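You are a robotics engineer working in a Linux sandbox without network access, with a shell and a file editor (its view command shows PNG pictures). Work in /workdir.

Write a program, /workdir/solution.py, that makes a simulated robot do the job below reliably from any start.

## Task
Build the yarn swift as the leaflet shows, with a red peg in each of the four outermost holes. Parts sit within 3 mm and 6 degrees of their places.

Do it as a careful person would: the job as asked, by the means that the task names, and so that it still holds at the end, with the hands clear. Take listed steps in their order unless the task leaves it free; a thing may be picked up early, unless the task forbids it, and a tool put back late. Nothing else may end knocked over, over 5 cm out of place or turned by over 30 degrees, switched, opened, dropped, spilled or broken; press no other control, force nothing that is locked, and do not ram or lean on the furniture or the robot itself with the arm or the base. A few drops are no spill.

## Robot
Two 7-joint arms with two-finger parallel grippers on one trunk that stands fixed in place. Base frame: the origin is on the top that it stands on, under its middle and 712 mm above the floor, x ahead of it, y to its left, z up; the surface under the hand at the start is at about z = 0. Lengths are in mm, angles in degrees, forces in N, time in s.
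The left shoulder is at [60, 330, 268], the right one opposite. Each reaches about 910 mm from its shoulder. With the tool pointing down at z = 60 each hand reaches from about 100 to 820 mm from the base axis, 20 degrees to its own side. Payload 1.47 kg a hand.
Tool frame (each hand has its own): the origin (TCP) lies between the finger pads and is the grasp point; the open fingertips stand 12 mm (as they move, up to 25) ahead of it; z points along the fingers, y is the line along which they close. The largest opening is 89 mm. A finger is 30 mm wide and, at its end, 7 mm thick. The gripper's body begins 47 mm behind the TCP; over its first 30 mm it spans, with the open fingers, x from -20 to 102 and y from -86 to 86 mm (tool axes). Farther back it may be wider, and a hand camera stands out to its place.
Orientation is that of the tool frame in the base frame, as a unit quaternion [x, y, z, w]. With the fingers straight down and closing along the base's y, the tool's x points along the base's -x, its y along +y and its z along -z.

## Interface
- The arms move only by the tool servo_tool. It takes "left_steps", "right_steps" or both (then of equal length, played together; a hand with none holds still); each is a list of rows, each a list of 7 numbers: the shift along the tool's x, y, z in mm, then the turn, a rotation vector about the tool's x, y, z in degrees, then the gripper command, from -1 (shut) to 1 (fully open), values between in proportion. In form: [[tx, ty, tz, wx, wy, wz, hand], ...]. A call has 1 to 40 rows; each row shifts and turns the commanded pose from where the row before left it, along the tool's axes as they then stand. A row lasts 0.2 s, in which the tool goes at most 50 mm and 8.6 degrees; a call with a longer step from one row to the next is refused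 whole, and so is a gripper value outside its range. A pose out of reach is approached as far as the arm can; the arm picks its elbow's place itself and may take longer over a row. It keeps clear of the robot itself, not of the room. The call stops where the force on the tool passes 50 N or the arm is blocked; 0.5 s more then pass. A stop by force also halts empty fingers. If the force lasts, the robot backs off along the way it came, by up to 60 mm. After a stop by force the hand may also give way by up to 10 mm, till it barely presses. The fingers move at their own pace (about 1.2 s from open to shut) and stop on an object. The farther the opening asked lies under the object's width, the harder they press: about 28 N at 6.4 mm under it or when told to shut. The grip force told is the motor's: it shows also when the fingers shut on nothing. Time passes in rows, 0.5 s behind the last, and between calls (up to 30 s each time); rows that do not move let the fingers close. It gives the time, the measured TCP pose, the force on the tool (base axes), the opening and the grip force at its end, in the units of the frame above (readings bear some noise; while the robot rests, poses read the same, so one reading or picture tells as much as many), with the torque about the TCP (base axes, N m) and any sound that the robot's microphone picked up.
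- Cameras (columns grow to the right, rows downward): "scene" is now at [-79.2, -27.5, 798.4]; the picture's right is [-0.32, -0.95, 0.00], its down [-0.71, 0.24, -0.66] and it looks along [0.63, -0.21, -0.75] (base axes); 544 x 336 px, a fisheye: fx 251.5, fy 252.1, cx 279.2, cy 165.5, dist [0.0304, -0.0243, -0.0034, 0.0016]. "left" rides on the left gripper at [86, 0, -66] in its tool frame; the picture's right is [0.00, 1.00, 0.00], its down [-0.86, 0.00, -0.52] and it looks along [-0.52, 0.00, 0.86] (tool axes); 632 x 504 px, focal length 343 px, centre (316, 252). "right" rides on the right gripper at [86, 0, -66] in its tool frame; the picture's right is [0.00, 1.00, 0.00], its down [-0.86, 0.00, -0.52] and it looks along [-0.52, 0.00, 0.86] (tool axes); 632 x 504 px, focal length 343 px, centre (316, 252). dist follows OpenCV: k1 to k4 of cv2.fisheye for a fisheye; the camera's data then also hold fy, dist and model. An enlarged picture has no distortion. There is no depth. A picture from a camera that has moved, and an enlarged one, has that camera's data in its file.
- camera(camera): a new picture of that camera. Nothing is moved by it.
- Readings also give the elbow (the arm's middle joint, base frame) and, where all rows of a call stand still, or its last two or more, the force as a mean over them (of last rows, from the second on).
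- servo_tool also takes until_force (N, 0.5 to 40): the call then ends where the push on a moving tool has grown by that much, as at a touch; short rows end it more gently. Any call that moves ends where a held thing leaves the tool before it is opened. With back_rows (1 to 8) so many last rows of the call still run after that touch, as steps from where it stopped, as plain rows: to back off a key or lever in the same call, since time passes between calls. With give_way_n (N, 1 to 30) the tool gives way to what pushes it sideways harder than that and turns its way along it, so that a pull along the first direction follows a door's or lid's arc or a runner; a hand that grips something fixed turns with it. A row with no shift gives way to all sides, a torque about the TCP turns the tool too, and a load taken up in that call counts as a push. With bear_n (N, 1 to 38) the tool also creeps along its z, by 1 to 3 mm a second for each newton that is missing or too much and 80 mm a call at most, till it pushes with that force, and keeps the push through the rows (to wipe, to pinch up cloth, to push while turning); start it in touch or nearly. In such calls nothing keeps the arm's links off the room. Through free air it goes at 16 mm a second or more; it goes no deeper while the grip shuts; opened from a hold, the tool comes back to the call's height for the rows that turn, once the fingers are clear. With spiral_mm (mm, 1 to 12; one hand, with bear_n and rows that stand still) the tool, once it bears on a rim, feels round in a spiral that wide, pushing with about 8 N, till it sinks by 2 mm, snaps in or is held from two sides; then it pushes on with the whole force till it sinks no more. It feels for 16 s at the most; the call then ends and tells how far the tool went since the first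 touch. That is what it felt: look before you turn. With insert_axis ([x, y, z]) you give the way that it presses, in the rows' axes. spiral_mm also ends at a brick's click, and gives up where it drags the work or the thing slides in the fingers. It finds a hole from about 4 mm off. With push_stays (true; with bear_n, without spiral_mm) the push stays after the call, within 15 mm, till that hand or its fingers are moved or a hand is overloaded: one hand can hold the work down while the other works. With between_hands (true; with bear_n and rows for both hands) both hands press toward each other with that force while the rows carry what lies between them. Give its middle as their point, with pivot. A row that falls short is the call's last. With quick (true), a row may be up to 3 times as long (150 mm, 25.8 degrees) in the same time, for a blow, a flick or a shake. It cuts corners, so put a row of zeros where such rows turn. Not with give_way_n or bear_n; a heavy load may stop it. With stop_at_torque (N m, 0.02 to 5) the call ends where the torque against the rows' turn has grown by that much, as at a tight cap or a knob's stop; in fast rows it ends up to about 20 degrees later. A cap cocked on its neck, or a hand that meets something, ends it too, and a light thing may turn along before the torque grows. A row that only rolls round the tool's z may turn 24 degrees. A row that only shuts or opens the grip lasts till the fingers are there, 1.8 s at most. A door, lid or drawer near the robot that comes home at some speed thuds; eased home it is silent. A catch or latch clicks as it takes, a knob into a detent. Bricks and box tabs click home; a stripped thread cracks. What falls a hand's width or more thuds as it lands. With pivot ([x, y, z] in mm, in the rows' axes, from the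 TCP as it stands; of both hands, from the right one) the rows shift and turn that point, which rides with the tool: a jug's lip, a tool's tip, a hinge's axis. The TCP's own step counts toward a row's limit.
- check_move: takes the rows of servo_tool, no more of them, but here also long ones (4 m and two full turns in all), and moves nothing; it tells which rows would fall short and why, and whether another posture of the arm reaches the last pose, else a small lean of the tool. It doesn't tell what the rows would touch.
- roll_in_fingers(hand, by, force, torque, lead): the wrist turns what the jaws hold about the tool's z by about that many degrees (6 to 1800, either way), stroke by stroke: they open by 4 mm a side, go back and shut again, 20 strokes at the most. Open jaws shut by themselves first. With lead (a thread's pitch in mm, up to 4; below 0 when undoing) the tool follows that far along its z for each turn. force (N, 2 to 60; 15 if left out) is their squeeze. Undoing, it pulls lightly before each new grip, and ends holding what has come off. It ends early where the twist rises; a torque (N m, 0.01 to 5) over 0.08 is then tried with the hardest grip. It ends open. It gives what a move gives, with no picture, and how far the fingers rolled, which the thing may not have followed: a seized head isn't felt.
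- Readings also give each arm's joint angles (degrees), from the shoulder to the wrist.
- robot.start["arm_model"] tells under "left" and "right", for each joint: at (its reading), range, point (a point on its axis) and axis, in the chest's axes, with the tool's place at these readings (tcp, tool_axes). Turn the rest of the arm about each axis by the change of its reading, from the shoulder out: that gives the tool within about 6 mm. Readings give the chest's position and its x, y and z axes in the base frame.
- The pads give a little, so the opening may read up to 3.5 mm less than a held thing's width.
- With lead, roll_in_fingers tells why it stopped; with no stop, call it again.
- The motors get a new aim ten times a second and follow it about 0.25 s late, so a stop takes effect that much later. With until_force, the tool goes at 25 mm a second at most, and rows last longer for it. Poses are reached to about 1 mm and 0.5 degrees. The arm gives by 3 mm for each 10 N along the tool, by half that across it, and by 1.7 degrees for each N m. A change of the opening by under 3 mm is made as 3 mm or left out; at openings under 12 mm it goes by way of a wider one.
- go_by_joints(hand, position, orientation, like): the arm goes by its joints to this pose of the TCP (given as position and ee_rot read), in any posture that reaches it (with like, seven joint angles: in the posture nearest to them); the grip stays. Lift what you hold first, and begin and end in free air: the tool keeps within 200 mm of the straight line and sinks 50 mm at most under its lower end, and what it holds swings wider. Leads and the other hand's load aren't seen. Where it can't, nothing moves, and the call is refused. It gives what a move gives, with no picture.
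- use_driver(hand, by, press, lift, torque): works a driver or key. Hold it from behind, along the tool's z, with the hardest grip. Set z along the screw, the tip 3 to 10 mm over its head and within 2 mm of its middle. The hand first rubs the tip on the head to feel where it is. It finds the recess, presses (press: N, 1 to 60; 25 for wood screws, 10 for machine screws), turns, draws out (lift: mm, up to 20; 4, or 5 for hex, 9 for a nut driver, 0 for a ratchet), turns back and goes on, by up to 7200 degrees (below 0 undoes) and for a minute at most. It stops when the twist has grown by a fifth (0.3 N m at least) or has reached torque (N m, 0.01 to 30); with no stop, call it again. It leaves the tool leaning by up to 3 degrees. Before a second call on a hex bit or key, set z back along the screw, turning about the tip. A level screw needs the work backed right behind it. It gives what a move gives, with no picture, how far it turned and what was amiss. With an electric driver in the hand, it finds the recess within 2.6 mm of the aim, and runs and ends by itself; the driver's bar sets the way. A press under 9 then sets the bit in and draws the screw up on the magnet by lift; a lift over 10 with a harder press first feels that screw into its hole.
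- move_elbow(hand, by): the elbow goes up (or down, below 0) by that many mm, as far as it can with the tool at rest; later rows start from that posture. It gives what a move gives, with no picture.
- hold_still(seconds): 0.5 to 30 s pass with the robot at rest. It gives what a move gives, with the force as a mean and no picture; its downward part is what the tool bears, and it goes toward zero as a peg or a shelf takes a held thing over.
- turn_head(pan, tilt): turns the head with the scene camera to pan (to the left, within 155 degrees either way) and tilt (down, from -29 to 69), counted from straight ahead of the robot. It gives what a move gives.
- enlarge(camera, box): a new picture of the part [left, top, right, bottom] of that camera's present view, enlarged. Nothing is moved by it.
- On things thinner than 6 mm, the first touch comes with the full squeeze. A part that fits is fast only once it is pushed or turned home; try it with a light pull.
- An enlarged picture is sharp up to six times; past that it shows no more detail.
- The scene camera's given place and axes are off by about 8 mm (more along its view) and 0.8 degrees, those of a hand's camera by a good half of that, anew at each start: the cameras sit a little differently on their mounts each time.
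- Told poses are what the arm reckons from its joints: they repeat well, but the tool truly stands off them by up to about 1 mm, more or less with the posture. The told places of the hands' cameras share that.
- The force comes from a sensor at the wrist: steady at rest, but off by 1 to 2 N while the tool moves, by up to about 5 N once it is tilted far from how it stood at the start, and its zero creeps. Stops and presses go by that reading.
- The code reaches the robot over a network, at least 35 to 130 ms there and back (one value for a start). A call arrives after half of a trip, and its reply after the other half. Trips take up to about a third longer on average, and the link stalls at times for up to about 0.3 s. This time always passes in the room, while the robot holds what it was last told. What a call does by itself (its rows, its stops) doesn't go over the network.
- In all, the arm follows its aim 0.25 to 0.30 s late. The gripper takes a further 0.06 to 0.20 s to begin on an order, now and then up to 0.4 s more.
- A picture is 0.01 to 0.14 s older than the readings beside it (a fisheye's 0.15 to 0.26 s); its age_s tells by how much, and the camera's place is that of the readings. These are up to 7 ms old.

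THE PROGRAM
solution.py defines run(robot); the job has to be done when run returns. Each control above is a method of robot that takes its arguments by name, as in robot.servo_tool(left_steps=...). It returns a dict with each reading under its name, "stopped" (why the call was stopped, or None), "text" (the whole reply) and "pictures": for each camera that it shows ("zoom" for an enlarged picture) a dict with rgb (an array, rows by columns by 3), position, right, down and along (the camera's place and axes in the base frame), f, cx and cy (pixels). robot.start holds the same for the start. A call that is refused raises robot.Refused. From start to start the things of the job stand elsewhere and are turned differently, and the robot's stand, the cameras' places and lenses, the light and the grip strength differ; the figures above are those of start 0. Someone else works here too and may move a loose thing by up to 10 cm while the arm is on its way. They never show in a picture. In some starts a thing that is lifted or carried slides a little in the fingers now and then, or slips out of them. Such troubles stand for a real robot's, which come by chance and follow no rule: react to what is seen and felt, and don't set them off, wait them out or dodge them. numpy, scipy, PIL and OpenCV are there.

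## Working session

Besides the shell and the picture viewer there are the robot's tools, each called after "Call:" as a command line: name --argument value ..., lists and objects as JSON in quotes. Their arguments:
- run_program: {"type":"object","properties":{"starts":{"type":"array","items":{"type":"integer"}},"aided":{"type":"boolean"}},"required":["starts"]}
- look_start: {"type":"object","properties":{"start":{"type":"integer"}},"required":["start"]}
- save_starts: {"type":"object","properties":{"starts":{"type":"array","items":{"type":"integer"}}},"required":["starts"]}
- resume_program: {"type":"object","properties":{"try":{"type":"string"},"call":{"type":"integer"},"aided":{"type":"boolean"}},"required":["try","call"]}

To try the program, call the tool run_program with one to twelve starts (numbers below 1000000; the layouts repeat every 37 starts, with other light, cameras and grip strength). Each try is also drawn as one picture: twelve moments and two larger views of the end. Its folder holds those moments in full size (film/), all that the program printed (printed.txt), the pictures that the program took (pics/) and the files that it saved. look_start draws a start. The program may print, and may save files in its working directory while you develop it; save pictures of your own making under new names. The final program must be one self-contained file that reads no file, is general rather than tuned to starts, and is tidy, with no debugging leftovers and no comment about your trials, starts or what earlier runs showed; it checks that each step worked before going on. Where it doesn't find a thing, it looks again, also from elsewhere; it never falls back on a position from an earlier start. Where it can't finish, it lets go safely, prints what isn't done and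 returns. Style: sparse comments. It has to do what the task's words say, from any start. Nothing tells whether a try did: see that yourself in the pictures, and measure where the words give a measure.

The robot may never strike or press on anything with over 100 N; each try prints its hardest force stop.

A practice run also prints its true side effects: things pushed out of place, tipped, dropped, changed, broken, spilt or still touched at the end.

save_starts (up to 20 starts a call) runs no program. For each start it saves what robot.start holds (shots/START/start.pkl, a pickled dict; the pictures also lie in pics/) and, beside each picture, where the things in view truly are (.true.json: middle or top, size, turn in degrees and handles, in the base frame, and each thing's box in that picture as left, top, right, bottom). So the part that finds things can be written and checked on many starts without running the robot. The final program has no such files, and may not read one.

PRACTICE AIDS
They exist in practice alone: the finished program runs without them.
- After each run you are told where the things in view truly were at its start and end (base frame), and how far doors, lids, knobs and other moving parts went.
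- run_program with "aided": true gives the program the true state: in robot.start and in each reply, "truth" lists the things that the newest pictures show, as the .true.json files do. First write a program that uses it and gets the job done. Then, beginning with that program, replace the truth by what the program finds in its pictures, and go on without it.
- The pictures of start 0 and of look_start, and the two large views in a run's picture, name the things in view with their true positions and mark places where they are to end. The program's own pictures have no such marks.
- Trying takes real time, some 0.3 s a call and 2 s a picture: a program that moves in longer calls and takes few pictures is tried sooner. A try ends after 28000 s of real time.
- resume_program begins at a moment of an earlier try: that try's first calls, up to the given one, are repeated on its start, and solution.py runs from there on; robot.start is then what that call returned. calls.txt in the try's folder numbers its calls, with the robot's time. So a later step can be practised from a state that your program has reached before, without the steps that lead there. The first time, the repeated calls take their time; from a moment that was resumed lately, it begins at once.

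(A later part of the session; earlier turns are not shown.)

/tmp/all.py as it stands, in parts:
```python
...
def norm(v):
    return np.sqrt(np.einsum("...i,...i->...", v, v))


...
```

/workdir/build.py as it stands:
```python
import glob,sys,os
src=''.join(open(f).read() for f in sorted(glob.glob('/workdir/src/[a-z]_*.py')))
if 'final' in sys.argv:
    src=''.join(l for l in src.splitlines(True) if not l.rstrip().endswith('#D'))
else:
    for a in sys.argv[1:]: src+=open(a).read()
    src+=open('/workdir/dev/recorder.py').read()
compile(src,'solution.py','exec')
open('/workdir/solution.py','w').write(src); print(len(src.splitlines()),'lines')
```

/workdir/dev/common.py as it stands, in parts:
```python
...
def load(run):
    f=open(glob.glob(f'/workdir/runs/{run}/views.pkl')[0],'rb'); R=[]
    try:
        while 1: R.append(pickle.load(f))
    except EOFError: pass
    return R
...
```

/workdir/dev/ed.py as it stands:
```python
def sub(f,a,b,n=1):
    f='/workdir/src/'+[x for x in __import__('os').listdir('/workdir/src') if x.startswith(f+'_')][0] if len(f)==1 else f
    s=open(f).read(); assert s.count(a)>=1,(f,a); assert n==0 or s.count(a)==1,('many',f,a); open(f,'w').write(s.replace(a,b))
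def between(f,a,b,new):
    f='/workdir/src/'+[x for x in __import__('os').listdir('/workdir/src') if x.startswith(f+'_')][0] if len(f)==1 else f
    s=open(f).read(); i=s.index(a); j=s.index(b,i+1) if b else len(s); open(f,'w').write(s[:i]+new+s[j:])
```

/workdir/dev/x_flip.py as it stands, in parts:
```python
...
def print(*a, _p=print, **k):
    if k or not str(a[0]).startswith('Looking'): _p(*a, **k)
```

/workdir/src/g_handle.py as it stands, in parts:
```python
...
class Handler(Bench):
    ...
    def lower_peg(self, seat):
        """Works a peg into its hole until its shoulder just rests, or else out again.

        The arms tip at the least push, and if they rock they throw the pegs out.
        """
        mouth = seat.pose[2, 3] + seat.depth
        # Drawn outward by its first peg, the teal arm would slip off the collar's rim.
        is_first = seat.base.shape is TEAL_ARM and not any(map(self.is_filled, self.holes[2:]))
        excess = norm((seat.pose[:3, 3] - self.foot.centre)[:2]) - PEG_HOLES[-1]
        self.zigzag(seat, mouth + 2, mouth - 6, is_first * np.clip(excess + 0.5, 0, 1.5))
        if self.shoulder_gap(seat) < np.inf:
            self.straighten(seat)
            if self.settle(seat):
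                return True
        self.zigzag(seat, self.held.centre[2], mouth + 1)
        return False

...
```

Call:
run_program --starts '[97,72,83,54,47,64,95,52]' --aided true

```text
start 97: the program ran to its end; ended at 514 s after 362 calls; force stops 0; side effects: none; picture: runs/054_start97/film.png
truly, at the start (base frame, mm): swift cross foot middle [369.0, -6.0, 18.0], turned 114.0 degrees; swift spindle middle [255.0, -50.0, 50.0], turned -90.0 degrees; swift collar middle [293.0, -170.0, 17.0], turned -19.0 degrees; plain swift arm middle [150.0, -155.0, 15.0], turned -90.0 degrees; teal swift arm middle [141.0, -616.0, 15.0], turned -96.0 degrees; swift peg middle [255.0, -580.0, 53.0], turned -90.0 degrees; swift peg middle [255.0, -665.0, 53.0], turned -90.0 degrees; swift peg middle [345.0, -580.0, 53.0], turned -90.0 degrees; swift peg middle [345.0, -665.0, 53.0], turned -90.0 degrees; jute pouch middle [635.0, -93.0, 310.0], turned -90.0 degrees; twine roll middle [623.0, -333.0, 246.0], turned -90.0 degrees; twine roll middle [623.0, -333.0, 322.0], turned -90.0 degrees; sealed crayon case middle [625.0, 136.0, 422.0], turned -90.0 degrees; yarn swift leaflet middle [510.0, -350.0, 133.0], turned -90.0 degrees; big clear tub middle [623.0, -397.0, 296.0], turned -90.0 degrees; twine roll middle [623.0, -397.0, 246.0], turned -90.0 degrees
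truly, at the end (base frame, mm): swift cross foot middle [285.0, -350.0, 18.0], turned 0.0 degrees; swift spindle middle [285.0, -349.0, 54.0], turned -149.0 degrees; swift collar middle [285.0, -350.0, 41.0], turned -66.0 degrees; plain swift arm middle [285.0, -349.0, 61.0], turned 135.0 degrees; teal swift arm middle [285.0, -349.0, 61.0], turned 45.0 degrees; swift peg middle [170.0, -466.0, 103.0], turned -90.0 degrees; swift peg middle [402.0, -466.0, 101.0], turned -45.0 degrees; swift peg middle [401.0, -232.0, 99.0], turned -29.0 degrees; swift peg middle [169.0, -232.0, 101.0], turned 0.0 degrees; coloured pencil middle [610.0, -701.0, 308.0], turned -133.0 degrees; coloured pencil middle [617.0, -671.0, 307.0], turned 117.0 degrees; coloured pencil middle [616.0, -728.0, 307.0], turned -155.0 degrees; paper towel roll middle [590.0, 433.0, 302.0], turned 90.0 degrees; jute pouch middle [635.0, -692.0, 310.0], turned -90.0 degrees; coloured pencil middle [654.0, -683.0, 310.0], turned -10.0 degrees; felt pen middle [611.0, -882.0, 305.0], turned -52.0 degrees
truly, parts that move: left socket flap turns from 0 (shut) to 95 (open) degrees: -0 at the start, -0 to -0 on the way, -0 at the end
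The yarn swift is built.

start 72: the program ran to its end; ended at 482 s after 362 calls; force stops 0; side effects: none; picture: runs/054_start72/film.png
truly, at the start (base frame, mm): swift cross foot middle [334.0, -32.0, 18.0], turned -95.0 degrees; swift spindle middle [255.0, -50.0, 50.0], turned -90.0 degrees; swift collar middle [370.0, -286.0, 17.0], turned -57.0 degrees; plain swift arm middle [169.0, -94.0, 15.0], turned -102.0 degrees; teal swift arm middle [149.0, -569.0, 15.0], turned -86.0 degrees; swift peg middle [255.0, -580.0, 53.0], turned -90.0 degrees; swift peg middle [255.0, -665.0, 53.0], turned -90.0 degrees; swift peg middle [345.0, -580.0, 53.0], turned -90.0 degrees; swift peg middle [345.0, -665.0, 53.0], turned -90.0 degrees; felt pen middle [613.0, -64.0, 298.0], turned -100.0 degrees; felt pen middle [612.0, -80.0, 302.0], turned -99.0 degrees; felt pen middle [623.0, -58.0, 298.0], turned 55.0 degrees; felt pen middle [612.0, -95.0, 302.0], turned 50.0 degrees; felt pen middle [625.0, -99.0, 298.0], turned -103.0 degrees; felt pen middle [612.0, -124.0, 298.0], turned 56.0 degrees; jute pouch middle [635.0, -93.0, 310.0], turned -90.0 degrees
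truly, at the end (base frame, mm): swift cross foot middle [285.0, -350.0, 18.0], turned 180.0 degrees; swift spindle middle [285.0, -350.0, 54.0], turned -150.0 degrees; swift collar middle [285.0, -350.0, 41.0], turned -81.0 degrees; plain swift arm middle [285.0, -351.0, 61.0], turned 134.0 degrees; teal swift arm middle [285.0, -351.0, 61.0], turned 45.0 degrees; swift peg middle [402.0, -235.0, 101.0], turned -29.0 degrees; swift peg middle [400.0, -468.0, 101.0], turned -45.0 degrees; swift peg middle [167.0, -466.0, 101.0], turned -105.0 degrees; swift peg middle [169.0, -233.0, 101.0], turned 0.0 degrees; coloured pencil middle [610.0, -663.0, 308.0], turned -167.0 degrees; coloured pencil middle [610.0, -701.0, 308.0], turned -133.0 degrees; coloured pencil middle [617.0, -671.0, 307.0], turned 117.0 degrees; coloured pencil middle [616.0, -728.0, 307.0], turned -155.0 degrees; paper towel roll middle [590.0, 433.0, 302.0], turned 90.0 degrees; coloured pencil middle [623.0, -714.0, 305.0], turned 143.0 degrees; jute pouch middle [635.0, -692.0, 310.0], turned -90.0 degrees
truly, parts that move: left socket flap turns from 0 (shut) to 95 (open) degrees: -0 at the start, -0 to -0 on the way, -0 at the end
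The yarn swift is built.

start 83: the program ran to its end; ended at 486 s after 355 calls; force stops 0; side effects: none; picture: runs/054_start83/film.png
truly, at the start (base frame, mm): swift cross foot middle [377.0, -281.0, 18.0], turned -91.0 degrees; swift spindle middle [255.0, -50.0, 50.0], turned -90.0 degrees; swift collar middle [244.0, -180.0, 17.0], turned -84.0 degrees; plain swift arm middle [150.0, -155.0, 15.0], turned -90.0 degrees; teal swift arm middle [138.0, -644.0, 15.0], turned 73.0 degrees; swift peg middle [255.0, -580.0, 53.0], turned -90.0 degrees; swift peg middle [255.0, -665.0, 53.0], turned -90.0 degrees; swift peg middle [345.0, -580.0, 53.0], turned -90.0 degrees; swift peg middle [345.0, -665.0, 53.0], turned -90.0 degrees; felt pen middle [613.0, -64.0, 298.0], turned -100.0 degrees; felt pen middle [612.0, -80.0, 302.0], turned -99.0 degrees; felt pen middle [612.0, -95.0, 302.0], turned 50.0 degrees; felt pen middle [625.0, -99.0, 298.0], turned -103.0 degrees; felt pen middle [612.0, -124.0, 298.0], turned 56.0 degrees; jute pouch middle [635.0, -93.0, 310.0], turned -90.0 degrees; felt pen middle [629.0, -113.0, 295.0], turned -165.0 degrees
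truly, at the end (base frame, mm): swift cross foot middle [286.0, -350.0, 18.0], turned 179.0 degrees; swift spindle middle [287.0, -349.0, 54.0], turned -147.0 degrees; swift collar middle [286.0, -349.0, 41.0], turned -122.0 degrees; plain swift arm middle [287.0, -348.0, 61.0], turned 135.0 degrees; teal swift arm middle [287.0, -348.0, 61.0], turned -136.0 degrees; swift peg middle [405.0, -233.0, 99.0], turned -12.0 degrees; swift peg middle [403.0, -466.0, 101.0], turned -44.0 degrees; swift peg middle [171.0, -231.0, 101.0], turned -8.0 degrees; coloured pencil middle [610.0, -701.0, 308.0], turned -133.0 degrees; coloured pencil middle [617.0, -671.0, 307.0], turned 117.0 degrees; paper towel roll middle [590.0, 433.0, 302.0], turned 90.0 degrees; coloured pencil middle [616.0, -728.0, 307.0], turned -155.0 degrees; coloured pencil middle [623.0, -714.0, 305.0], turned 143.0 degrees; jute pouch middle [635.0, -692.0, 310.0], turned -90.0 degrees; coloured pencil middle [654.0, -683.0, 310.0], turned -10.0 degrees; felt pen middle [611.0, -882.0, 305.0], turned -52.0 degrees
truly, parts that move: left socket flap turns from 0 (shut) to 95 (open) degrees: -0 at the start, -0 to -0 on the way, -0 at the end
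The yarn swift is built.

start 54: the program ran to its end; ended at 594 s after 431 calls; force stops 0; side effects: none; picture: runs/054_start54/film.png
truly, at the start (base frame, mm): swift cross foot middle [365.0, 10.0, 18.0], turned -90.0 degrees; swift spindle middle [255.0, 50.0, 50.0], turned -90.0 degrees; swift collar middle [300.0, 22.0, 17.0], turned 100.0 degrees; plain swift arm middle [130.0, -16.0, 15.0], turned 103.0 degrees; teal swift arm middle [150.0, -445.0, 15.0], turned -90.0 degrees; swift peg middle [255.0, -480.0, 53.0], turned -90.0 degrees; swift peg middle [255.0, -565.0, 53.0], turned -90.0 degrees; swift peg middle [345.0, -565.0, 53.0], turned -90.0 degrees; jute pouch middle [635.0, 7.0, 310.0], turned -90.0 degrees; twine roll middle [624.0, -233.0, 246.0], turned -90.0 degrees; yarn swift leaflet middle [510.0, -250.0, 133.0], turned -90.0 degrees; twine roll middle [624.0, -233.0, 322.0], turned -90.0 degrees; twine roll middle [624.0, -297.0, 246.0], turned -90.0 degrees; big clear tub middle [624.0, -297.0, 296.0], turned -90.0 degrees; twine roll middle [624.0, -297.0, 322.0], turned -90.0 degrees; big tub lid middle [624.0, -297.0, 394.0], turned -90.0 degrees
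truly, at the end (base frame, mm): swift cross foot middle [285.0, -250.0, 18.0], turned 180.0 degrees; swift spindle middle [284.0, -250.0, 54.0], turned -138.0 degrees; swift collar middle [285.0, -250.0, 41.0], turned 73.0 degrees; plain swift arm middle [284.0, -250.0, 61.0], turned -46.0 degrees; teal swift arm middle [283.0, -250.0, 61.0], turned 44.0 degrees; swift peg middle [402.0, -136.0, 103.0], turned -16.0 degrees; swift peg middle [169.0, -132.0, 101.0], turned 28.0 degrees; swift peg middle [399.0, -368.0, 101.0], turned -60.0 degrees; felt pen middle [612.0, 20.0, 302.0], turned -99.0 degrees; felt pen middle [612.0, 5.0, 302.0], turned 50.0 degrees; felt pen middle [612.0, -24.0, 298.0], turned 56.0 degrees; paper towel roll middle [590.0, 533.0, 302.0], turned 90.0 degrees; jute pouch middle [635.0, 7.0, 310.0], turned -90.0 degrees; sealed crayon case middle [625.0, 237.0, 422.0], turned -90.0 degrees; twine roll middle [624.0, -233.0, 246.0], turned -90.0 degrees; left socket flap middle [578.0, 500.0, 4.0], turned to -0.0 degrees (shut 0.0, open 95.0)
truly, parts that move: left socket flap turns from 0 (shut) to 95 (open) degrees: -0 at the start, -0 to -0 on the way, -0 at the end
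The yarn swift is built.

start 47: the program ran to its end; ended at 486 s after 349 calls; force stops 0; side effects: none; picture: runs/054_start47/film.png
truly, at the start (base frame, mm): swift cross foot middle [401.0, 547.0, 17.0], turned 0.0 degrees; swift spindle middle [255.0, 550.0, 50.0], turned -90.0 degrees; swift collar middle [267.0, 606.0, 17.0], turned 162.0 degrees; plain swift arm middle [115.0, 453.0, 15.0], turned 7.0 degrees; teal swift arm middle [219.0, -122.0, 15.0], turned -1.0 degrees; swift peg middle [255.0, 20.0, 53.0], turned -90.0 degrees; swift peg middle [255.0, -65.0, 53.0], turned -90.0 degrees; swift peg middle [345.0, 20.0, 53.0], turned -90.0 degrees; swift peg middle [345.0, -65.0, 53.0], turned -90.0 degrees; twine roll middle [624.0, 139.0, 246.0], turned -90.0 degrees; twine roll middle [624.0, 139.0, 322.0], turned -90.0 degrees; coloured pencil middle [617.0, -70.0, 307.0], turned 117.0 degrees; coloured pencil middle [610.0, -84.0, 308.0], turned -141.0 degrees; coloured pencil middle [610.0, -101.0, 308.0], turned -133.0 degrees; coloured pencil middle [620.0, -97.0, 308.0], turned -8.0 degrees; twine roll middle [624.0, 203.0, 246.0], turned -90.0 degrees
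truly, at the end (base frame, mm): swift cross foot middle [285.0, 251.0, 18.0], turned 0.0 degrees; swift spindle middle [285.0, 251.0, 54.0], turned -166.0 degrees; swift collar middle [285.0, 251.0, 41.0], turned 96.0 degrees; plain swift arm middle [285.0, 251.0, 61.0], turned -44.0 degrees; teal swift arm middle [285.0, 251.0, 61.0], turned 45.0 degrees; swift peg middle [401.0, 368.0, 101.0], turned -29.0 degrees; swift peg middle [402.0, 135.0, 101.0], turned -60.0 degrees; swift peg middle [169.0, 134.0, 101.0], turned -105.0 degrees; swift peg middle [167.0, 366.0, 101.0], turned -15.0 degrees; jute pouch middle [635.0, -92.0, 310.0], turned -90.0 degrees; felt pen middle [613.0, -479.0, 296.0], turned -88.0 degrees; felt pen middle [612.0, -501.0, 296.0], turned 147.0 degrees; felt pen middle [612.0, -520.0, 296.0], turned 142.0 degrees; felt pen middle [612.0, -536.0, 300.0], turned -111.0 degrees; felt pen middle [612.0, -341.0, 301.0], turned 140.0 degrees; felt pen middle [621.0, -543.0, 296.0], turned 179.0 degrees
The yarn swift is built.

start 64: the program ran to its end; ended at 512 s after 353 calls; force stops 0; side effects: none; picture: runs/054_start64/film.png
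truly, at the start (base frame, mm): swift cross foot middle [377.0, 211.0, 17.0], turned -86.0 degrees; swift spindle middle [255.0, 150.0, 50.0], turned -90.0 degrees; swift collar middle [246.0, 89.0, 17.0], turned 101.0 degrees; plain swift arm middle [150.0, 45.0, 15.0], turned -90.0 degrees; teal swift arm middle [171.0, -465.0, 15.0], turned -98.0 degrees; swift peg middle [255.0, -380.0, 53.0], turned -90.0 degrees; swift peg middle [255.0, -465.0, 53.0], turned -90.0 degrees; swift peg middle [345.0, -380.0, 53.0], turned -90.0 degrees; felt pen middle [612.0, 76.0, 298.0], turned 56.0 degrees; twine roll middle [623.0, -133.0, 322.0], turned -90.0 degrees; felt pen middle [612.0, 105.0, 302.0], turned 50.0 degrees; twine roll middle [623.0, -133.0, 246.0], turned -90.0 degrees; felt pen middle [612.0, 120.0, 302.0], turned -99.0 degrees; felt pen middle [613.0, 136.0, 298.0], turned -100.0 degrees; jute pouch middle [635.0, 107.0, 310.0], turned -90.0 degrees; twine roll middle [623.0, -197.0, 322.0], turned -90.0 degrees
truly, at the end (base frame, mm): swift cross foot middle [285.0, -150.0, 18.0], turned 180.0 degrees; swift spindle middle [285.0, -150.0, 54.0], turned -121.0 degrees; swift collar middle [285.0, -151.0, 41.0], turned 66.0 degrees; plain swift arm middle [286.0, -150.0, 61.0], turned 135.0 degrees; teal swift arm middle [286.0, -150.0, 61.0], turned 45.0 degrees; swift peg middle [170.0, -266.0, 103.0], turned -45.0 degrees; swift peg middle [170.0, -33.0, 101.0], turned 15.0 degrees; swift peg middle [402.0, -33.0, 99.0], turned -45.0 degrees; swift peg middle [402.0, -268.0, 101.0], turned -60.0 degrees; felt pen middle [613.0, 136.0, 298.0], turned -100.0 degrees; felt pen middle [612.0, 120.0, 302.0], turned -99.0 degrees; felt pen middle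 [612.0, 105.0, 302.0], turned 50.0 degrees; felt pen middle [612.0, 76.0, 298.0], turned 56.0 degrees; felt pen middle [629.0, 87.0, 295.0], turned -165.0 degrees; jute pouch middle [635.0, 107.0, 310.0], turned -90.0 degrees; sealed crayon case middle [625.0, 336.0, 422.0], turned -90.0 degrees
The yarn swift is built.

start 95: the program ran to its end; ended at 505 s after 354 calls; force stops 0; side effects: none; picture: runs/054_start95/film.png
truly, at the start (base frame, mm): swift cross foot middle [418.0, 156.0, 17.0], turned -156.0 degrees; swift spindle middle [255.0, 150.0, 50.0], turned -90.0 degrees; swift collar middle [269.0, 87.0, 17.0], turned -105.0 degrees; plain swift arm middle [158.0, -55.0, 15.0], turned -100.0 degrees; teal swift arm middle [163.0, -511.0, 15.0], turned 91.0 degrees; swift peg middle [255.0, -380.0, 53.0], turned -90.0 degrees; swift peg middle [255.0, -465.0, 53.0], turned -90.0 degrees; swift peg middle [345.0, -380.0, 53.0], turned -90.0 degrees; swift peg middle [345.0, -465.0, 53.0], turned -90.0 degrees; twine roll middle [624.0, -133.0, 246.0], turned -90.0 degrees; yarn swift leaflet middle [510.0, -150.0, 133.0], turned -90.0 degrees; twine roll middle [624.0, -133.0, 322.0], turned -90.0 degrees; twine roll middle [624.0, -197.0, 246.0], turned -90.0 degrees; big clear tub middle [624.0, -197.0, 296.0], turned -90.0 degrees; jute pouch middle [635.0, 107.0, 310.0], turned -90.0 degrees; twine roll middle [624.0, -197.0, 322.0], turned -90.0 degrees
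truly, at the end (base frame, mm): swift cross foot middle [285.0, -150.0, 18.0], turned -180.0 degrees; swift spindle middle [285.0, -150.0, 54.0], turned -120.0 degrees; swift collar middle [285.0, -151.0, 41.0], turned -122.0 degrees; plain swift arm middle [286.0, -150.0, 61.0], turned 135.0 degrees; teal swift arm middle [286.0, -150.0, 61.0], turned -134.0 degrees; swift peg middle [401.0, -33.0, 101.0], turned -30.0 degrees; swift peg middle [403.0, -267.0, 101.0], turned -46.0 degrees; swift peg middle [170.0, -268.0, 101.0], turned -45.0 degrees; swift peg middle [169.0, -34.0, 101.0], turned -1.0 degrees; coloured pencil middle [610.0, -501.0, 308.0], turned -133.0 degrees; coloured pencil middle [610.0, -520.0, 308.0], turned -146.0 degrees; coloured pencil middle [617.0, -470.0, 307.0], turned 117.0 degrees; coloured pencil middle [616.0, -528.0, 307.0], turned -155.0 degrees; jute pouch middle [635.0, -492.0, 310.0], turned -90.0 degrees; coloured pencil middle [652.0, -503.0, 310.0], turned 95.0 degrees; coloured pencil middle [654.0, -483.0, 310.0], turned -10.0 degrees
The yarn swift is built.

start 52: the program ran to its end; ended at 586 s after 435 calls; force stops 0; side effects: none; picture: runs/054_start52/film.png
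truly, at the start (base frame, mm): swift cross foot middle [352.0, 47.0, 18.0], turned 76.0 degrees; swift spindle middle [255.0, 50.0, 50.0], turned -90.0 degrees; swift collar middle [367.0, -150.0, 17.0], turned -52.0 degrees; plain swift arm middle [152.0, -13.0, 15.0], turned -102.0 degrees; teal swift arm middle [150.0, -445.0, 15.0], turned -90.0 degrees; swift peg middle [255.0, -480.0, 53.0], turned -90.0 degrees; swift peg middle [255.0, -565.0, 53.0], turned -90.0 degrees; swift peg middle [345.0, -565.0, 53.0], turned -90.0 degrees; jute pouch middle [635.0, 7.0, 310.0], turned -90.0 degrees; felt pen middle [613.0, 36.0, 298.0], turned -100.0 degrees; felt pen middle [623.0, 42.0, 298.0], turned 55.0 degrees; twine roll middle [623.0, -233.0, 246.0], turned -90.0 degrees; twine roll middle [623.0, -233.0, 322.0], turned -90.0 degrees; yarn swift leaflet middle [510.0, -250.0, 133.0], turned -90.0 degrees; twine roll middle [623.0, -297.0, 246.0], turned -90.0 degrees; big clear tub middle [623.0, -297.0, 296.0], turned -90.0 degrees
truly, at the end (base frame, mm): swift cross foot middle [285.0, -250.0, 18.0], turned 0.0 degrees; swift spindle middle [285.0, -249.0, 54.0], turned -134.0 degrees; swift collar middle [286.0, -249.0, 41.0], turned -71.0 degrees; plain swift arm middle [285.0, -248.0, 61.0], turned 134.0 degrees; teal swift arm middle [286.0, -248.0, 61.0], turned 45.0 degrees; swift peg middle [170.0, -131.0, 101.0], turned 3.0 degrees; swift peg middle [403.0, -132.0, 99.0], turned -32.0 degrees; swift peg middle [401.0, -366.0, 101.0], turned -61.0 degrees; felt pen middle [612.0, -24.0, 298.0], turned 56.0 degrees; jute pouch middle [635.0, 7.0, 310.0], turned -90.0 degrees; paper towel roll middle [590.0, 533.0, 302.0], turned 90.0 degrees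; sealed crayon case middle [625.0, 236.0, 422.0], turned -90.0 degrees; twine roll middle [623.0, -233.0, 246.0], turned -90.0 degrees; left socket flap middle [579.0, 500.0, 4.0], turned to -0.0 degrees (shut 0.0, open 95.0); yarn swift leaflet middle [510.0, -250.0, 133.0], turned -90.0 degrees
truly, parts that move: left socket flap turns from 0 (shut) to 95 (open) degrees: -0 at the start, -0 to -0 on the way, -0 at the end
Looking again: stopped in row 5 (right hand): the held thing left the tool; the commanded pose is now the measured one
The yarn swift is built.
```

```bash
cd /workdir && cat > dev/err.py <<'EOF'
# final true errors: pegs against the ideal places (absolute), and hub parts
exec(open('/workdir/dev/common.py').read())
W=[]
for run in sys.argv[1:]:
    R=load(run); T={}
    for r in R[-4:]:
        for t in r['truth']:
            if 'swift' in t['name']: T[t['name'],tuple(np.round(np.array(t['centre'])/50))]=t
    yb=50*round(R[-1]['board'][1,3]/50); hub=np.array([285,yb,0.]); e=[]; h=[]; z=[]
    for (n,_),t in T.items():
        c=np.array(t['centre'])-hub
        if n=='swift peg' and c[2]>90: e.append(norm(np.abs(c)-(116.67,116.67,101))); z.append(abs(c[2]-101))
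        elif 'arm' in n or 'collar' in n or 'spindle' in n or 'foot' in n: h.append(norm(c[:2]))
    W.append(max(e))
    print('%s %.1f/%.1f%s'%(run[9:],max(e),max(h),'T'*int(max(z)>1.5)),end=' | ')
print('\nmean worst %.2f, over 3: %d of %d'%(np.mean(W),sum(w>3 for w in W),len(W)))
EOF
timeout 500 python dev/err.py $(ls runs | grep -E '^(035|037|040|043|048)_'); timeout 60 python dev/err.py $(ls runs | grep -E '^054_'); timeout 60 python dev/rel.py $(ls runs | grep -E '^054_') | sed 's/ F[-0-9.]*//g'; timeout 60 python dev/first.py $(ls runs | grep -E '^054_')
```

```text
18 4.3/2.2 | 19 0.9/0.0 | 20 0.7/0.0 | 25 3.5/1.0T | 30 2.9/1.4 | 32 4.1/1.4T | 33 2.1/1.0 | 34 0.7/0.0 | 35 2.5/1.0T | 36 1.8/1.0 | 37 2.9/1.4 | 39 1.9/1.4 | 40 4.3/1.0 | 41 5.7/1.4 | 43 0.7/0.0 | 44 1.7/1.0 | 45 0.7/0.0 | 46 5.1/2.2 | 48 2.9/1.0 | 49 1.5/1.4 | 50 1.7/0.0 | 59 3.9/2.2T | 52 2.6/1.0T | 53 3.1/1.0T | 54 2.6/1.0T | 55 2.9/1.0T | 56 5.1/2.0 | 57 2.4/1.4 | 58 2.7/1.0 | 60 1.5/1.0 | 61 1.5/1.0 | 62 2.4/1.0T | 63 0.9/1.0 | 64 2.6/1.0T | 48 3.0/1.0 | 49 1.8/1.4 | 58 1.7/1.0 | 63 1.7/1.0 | 64 2.1/1.0 | 67 0.7/1.0 | 70 0.9/1.0 | 77 2.7/1.0T | 78 0.9/1.0 | 79 0.9/1.0 | 80 2.1/1.4 | 81 1.4/0.0 | 82 0.9/0.0 | 83 2.4/1.0T | 85 1.8/1.4 | 86 1.4/1.0 | 87 2.9/1.4 | 88 1.8/1.4 | 
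mean worst 2.28, over 3: 9 of 52
47 1.7/1.0 | 52 4.2/2.2T | 54 4.2/2.0T | 64 2.7/1.0T | 72 2.1/1.0 | 83 3.9/2.8T | 95 2.1/1.0 | 97 2.7/1.0T | 
mean worst 2.96, over 3: 3 of 8
start47 t+ n1 g0.1 z101>101 | t- n2 g-0.3 z101>101 | p+ n3 g0.1 z101>101 | p- n4 g0.1 z101>101
start52 t- n1 g0.5 z103>103 | t+ n2 g1.4 z100>99 | p- n3 g0.3 z101>101 | p+ n4 g0.3 z101>101
start54 t+ n1 g0.0 z102>102 | t- n2 g0.3 z100>100 | p- n3 g-0.1 z101>101 | p+ n4 g-0.9 z100>101
start64 t- n1 g0.1 z103>103 | t+ n2 g1.1 z101>99 | p- n3 g0.2 z101>101 | p+ n4 g-0.2 z101>101
start72 t+ n1 g0.2 z101>101 | t- n2 g0.0 z101>101 | p+ n3 g0.4 z101>101 | p- n4 g-0.2 z101>101
start83 t+ n1 g0.8 z100>99 | t- n2 g0.0 z101>102 | p+ n3 g0.8 z102>101 | p- n4 g0.1 z101>101
start95 t+ n1 g0.2 z101>100 | t- n2 g0.3 z101>101 | p+ n3 g0.1 z101>101 | p- n4 g-0.2 z101>101
start97 t- n1 g-0.1 z102>103 | t+ n2 g0.7 z98>99 | p+ n3 g0.4 z101>101 | p- n4 g-0.0 z101>101
99.0 054_start83 endz before -1.0  at -1.1 after -0.8 | r before 2.5 at 0.3 | teal-collar belief 2.2 true 0.7 1.4 | teal-foot true 1.4
100.0 054_start95 endz before -1.4  at -0.7 after -2.3 | r before 1.3 at -0.7 | teal-collar belief 0.8 true 1.4 0.7 | teal-foot true 0.0
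101.0 054_start47 endz before 0.2  at -0.3 after -0.2 | r before 2.8 at 1.8 | teal-collar belief 2.9 true nan nan | teal-foot true 0.0
101.0 054_start72 endz before -0.4  at -0.3 after -0.6 | r before 1.3 at 0.2 | teal-collar belief 1.4 true 1.4 -0.7 | teal-foot true -0.7
102.0 054_start54 endz before 0.2  at 1.9 after 2.1 | r before 1.7 at 1.2 | teal-collar belief 0.9 true 0.7 -1.4 | teal-foot true -1.4
103.0 054_start52 endz before 1.1  at 1.3 after 2.5 | r before -2.2 at -2.3 | teal-collar belief -2.4 true -1.4 -1.4 | teal-foot true -2.1
103.0 054_start64 endz before 1.5  at 1.3 after 1.7 | r before -0.1 at -1.0 | teal-collar belief -0.0 true -0.7 -0.7 | teal-foot true -0.7
103.0 054_start97 endz before 1.6  at 1.3 after 2.6 | r before -2.0 at -1.8 | teal-collar belief -1.8 true 0.0 0.0 | teal-foot true -0.7
```

```bash
cd /workdir && python - <<'EOF'
exec(open('dev/ed.py').read())
sub('g','np.clip(excess + 0.5, 0, 1.5)','np.clip(excess + 0.3, 0, 1)')
EOF
rm -rf src_bak9; cp -r src src_bak9; python build.py
```

```text
2037 lines
```

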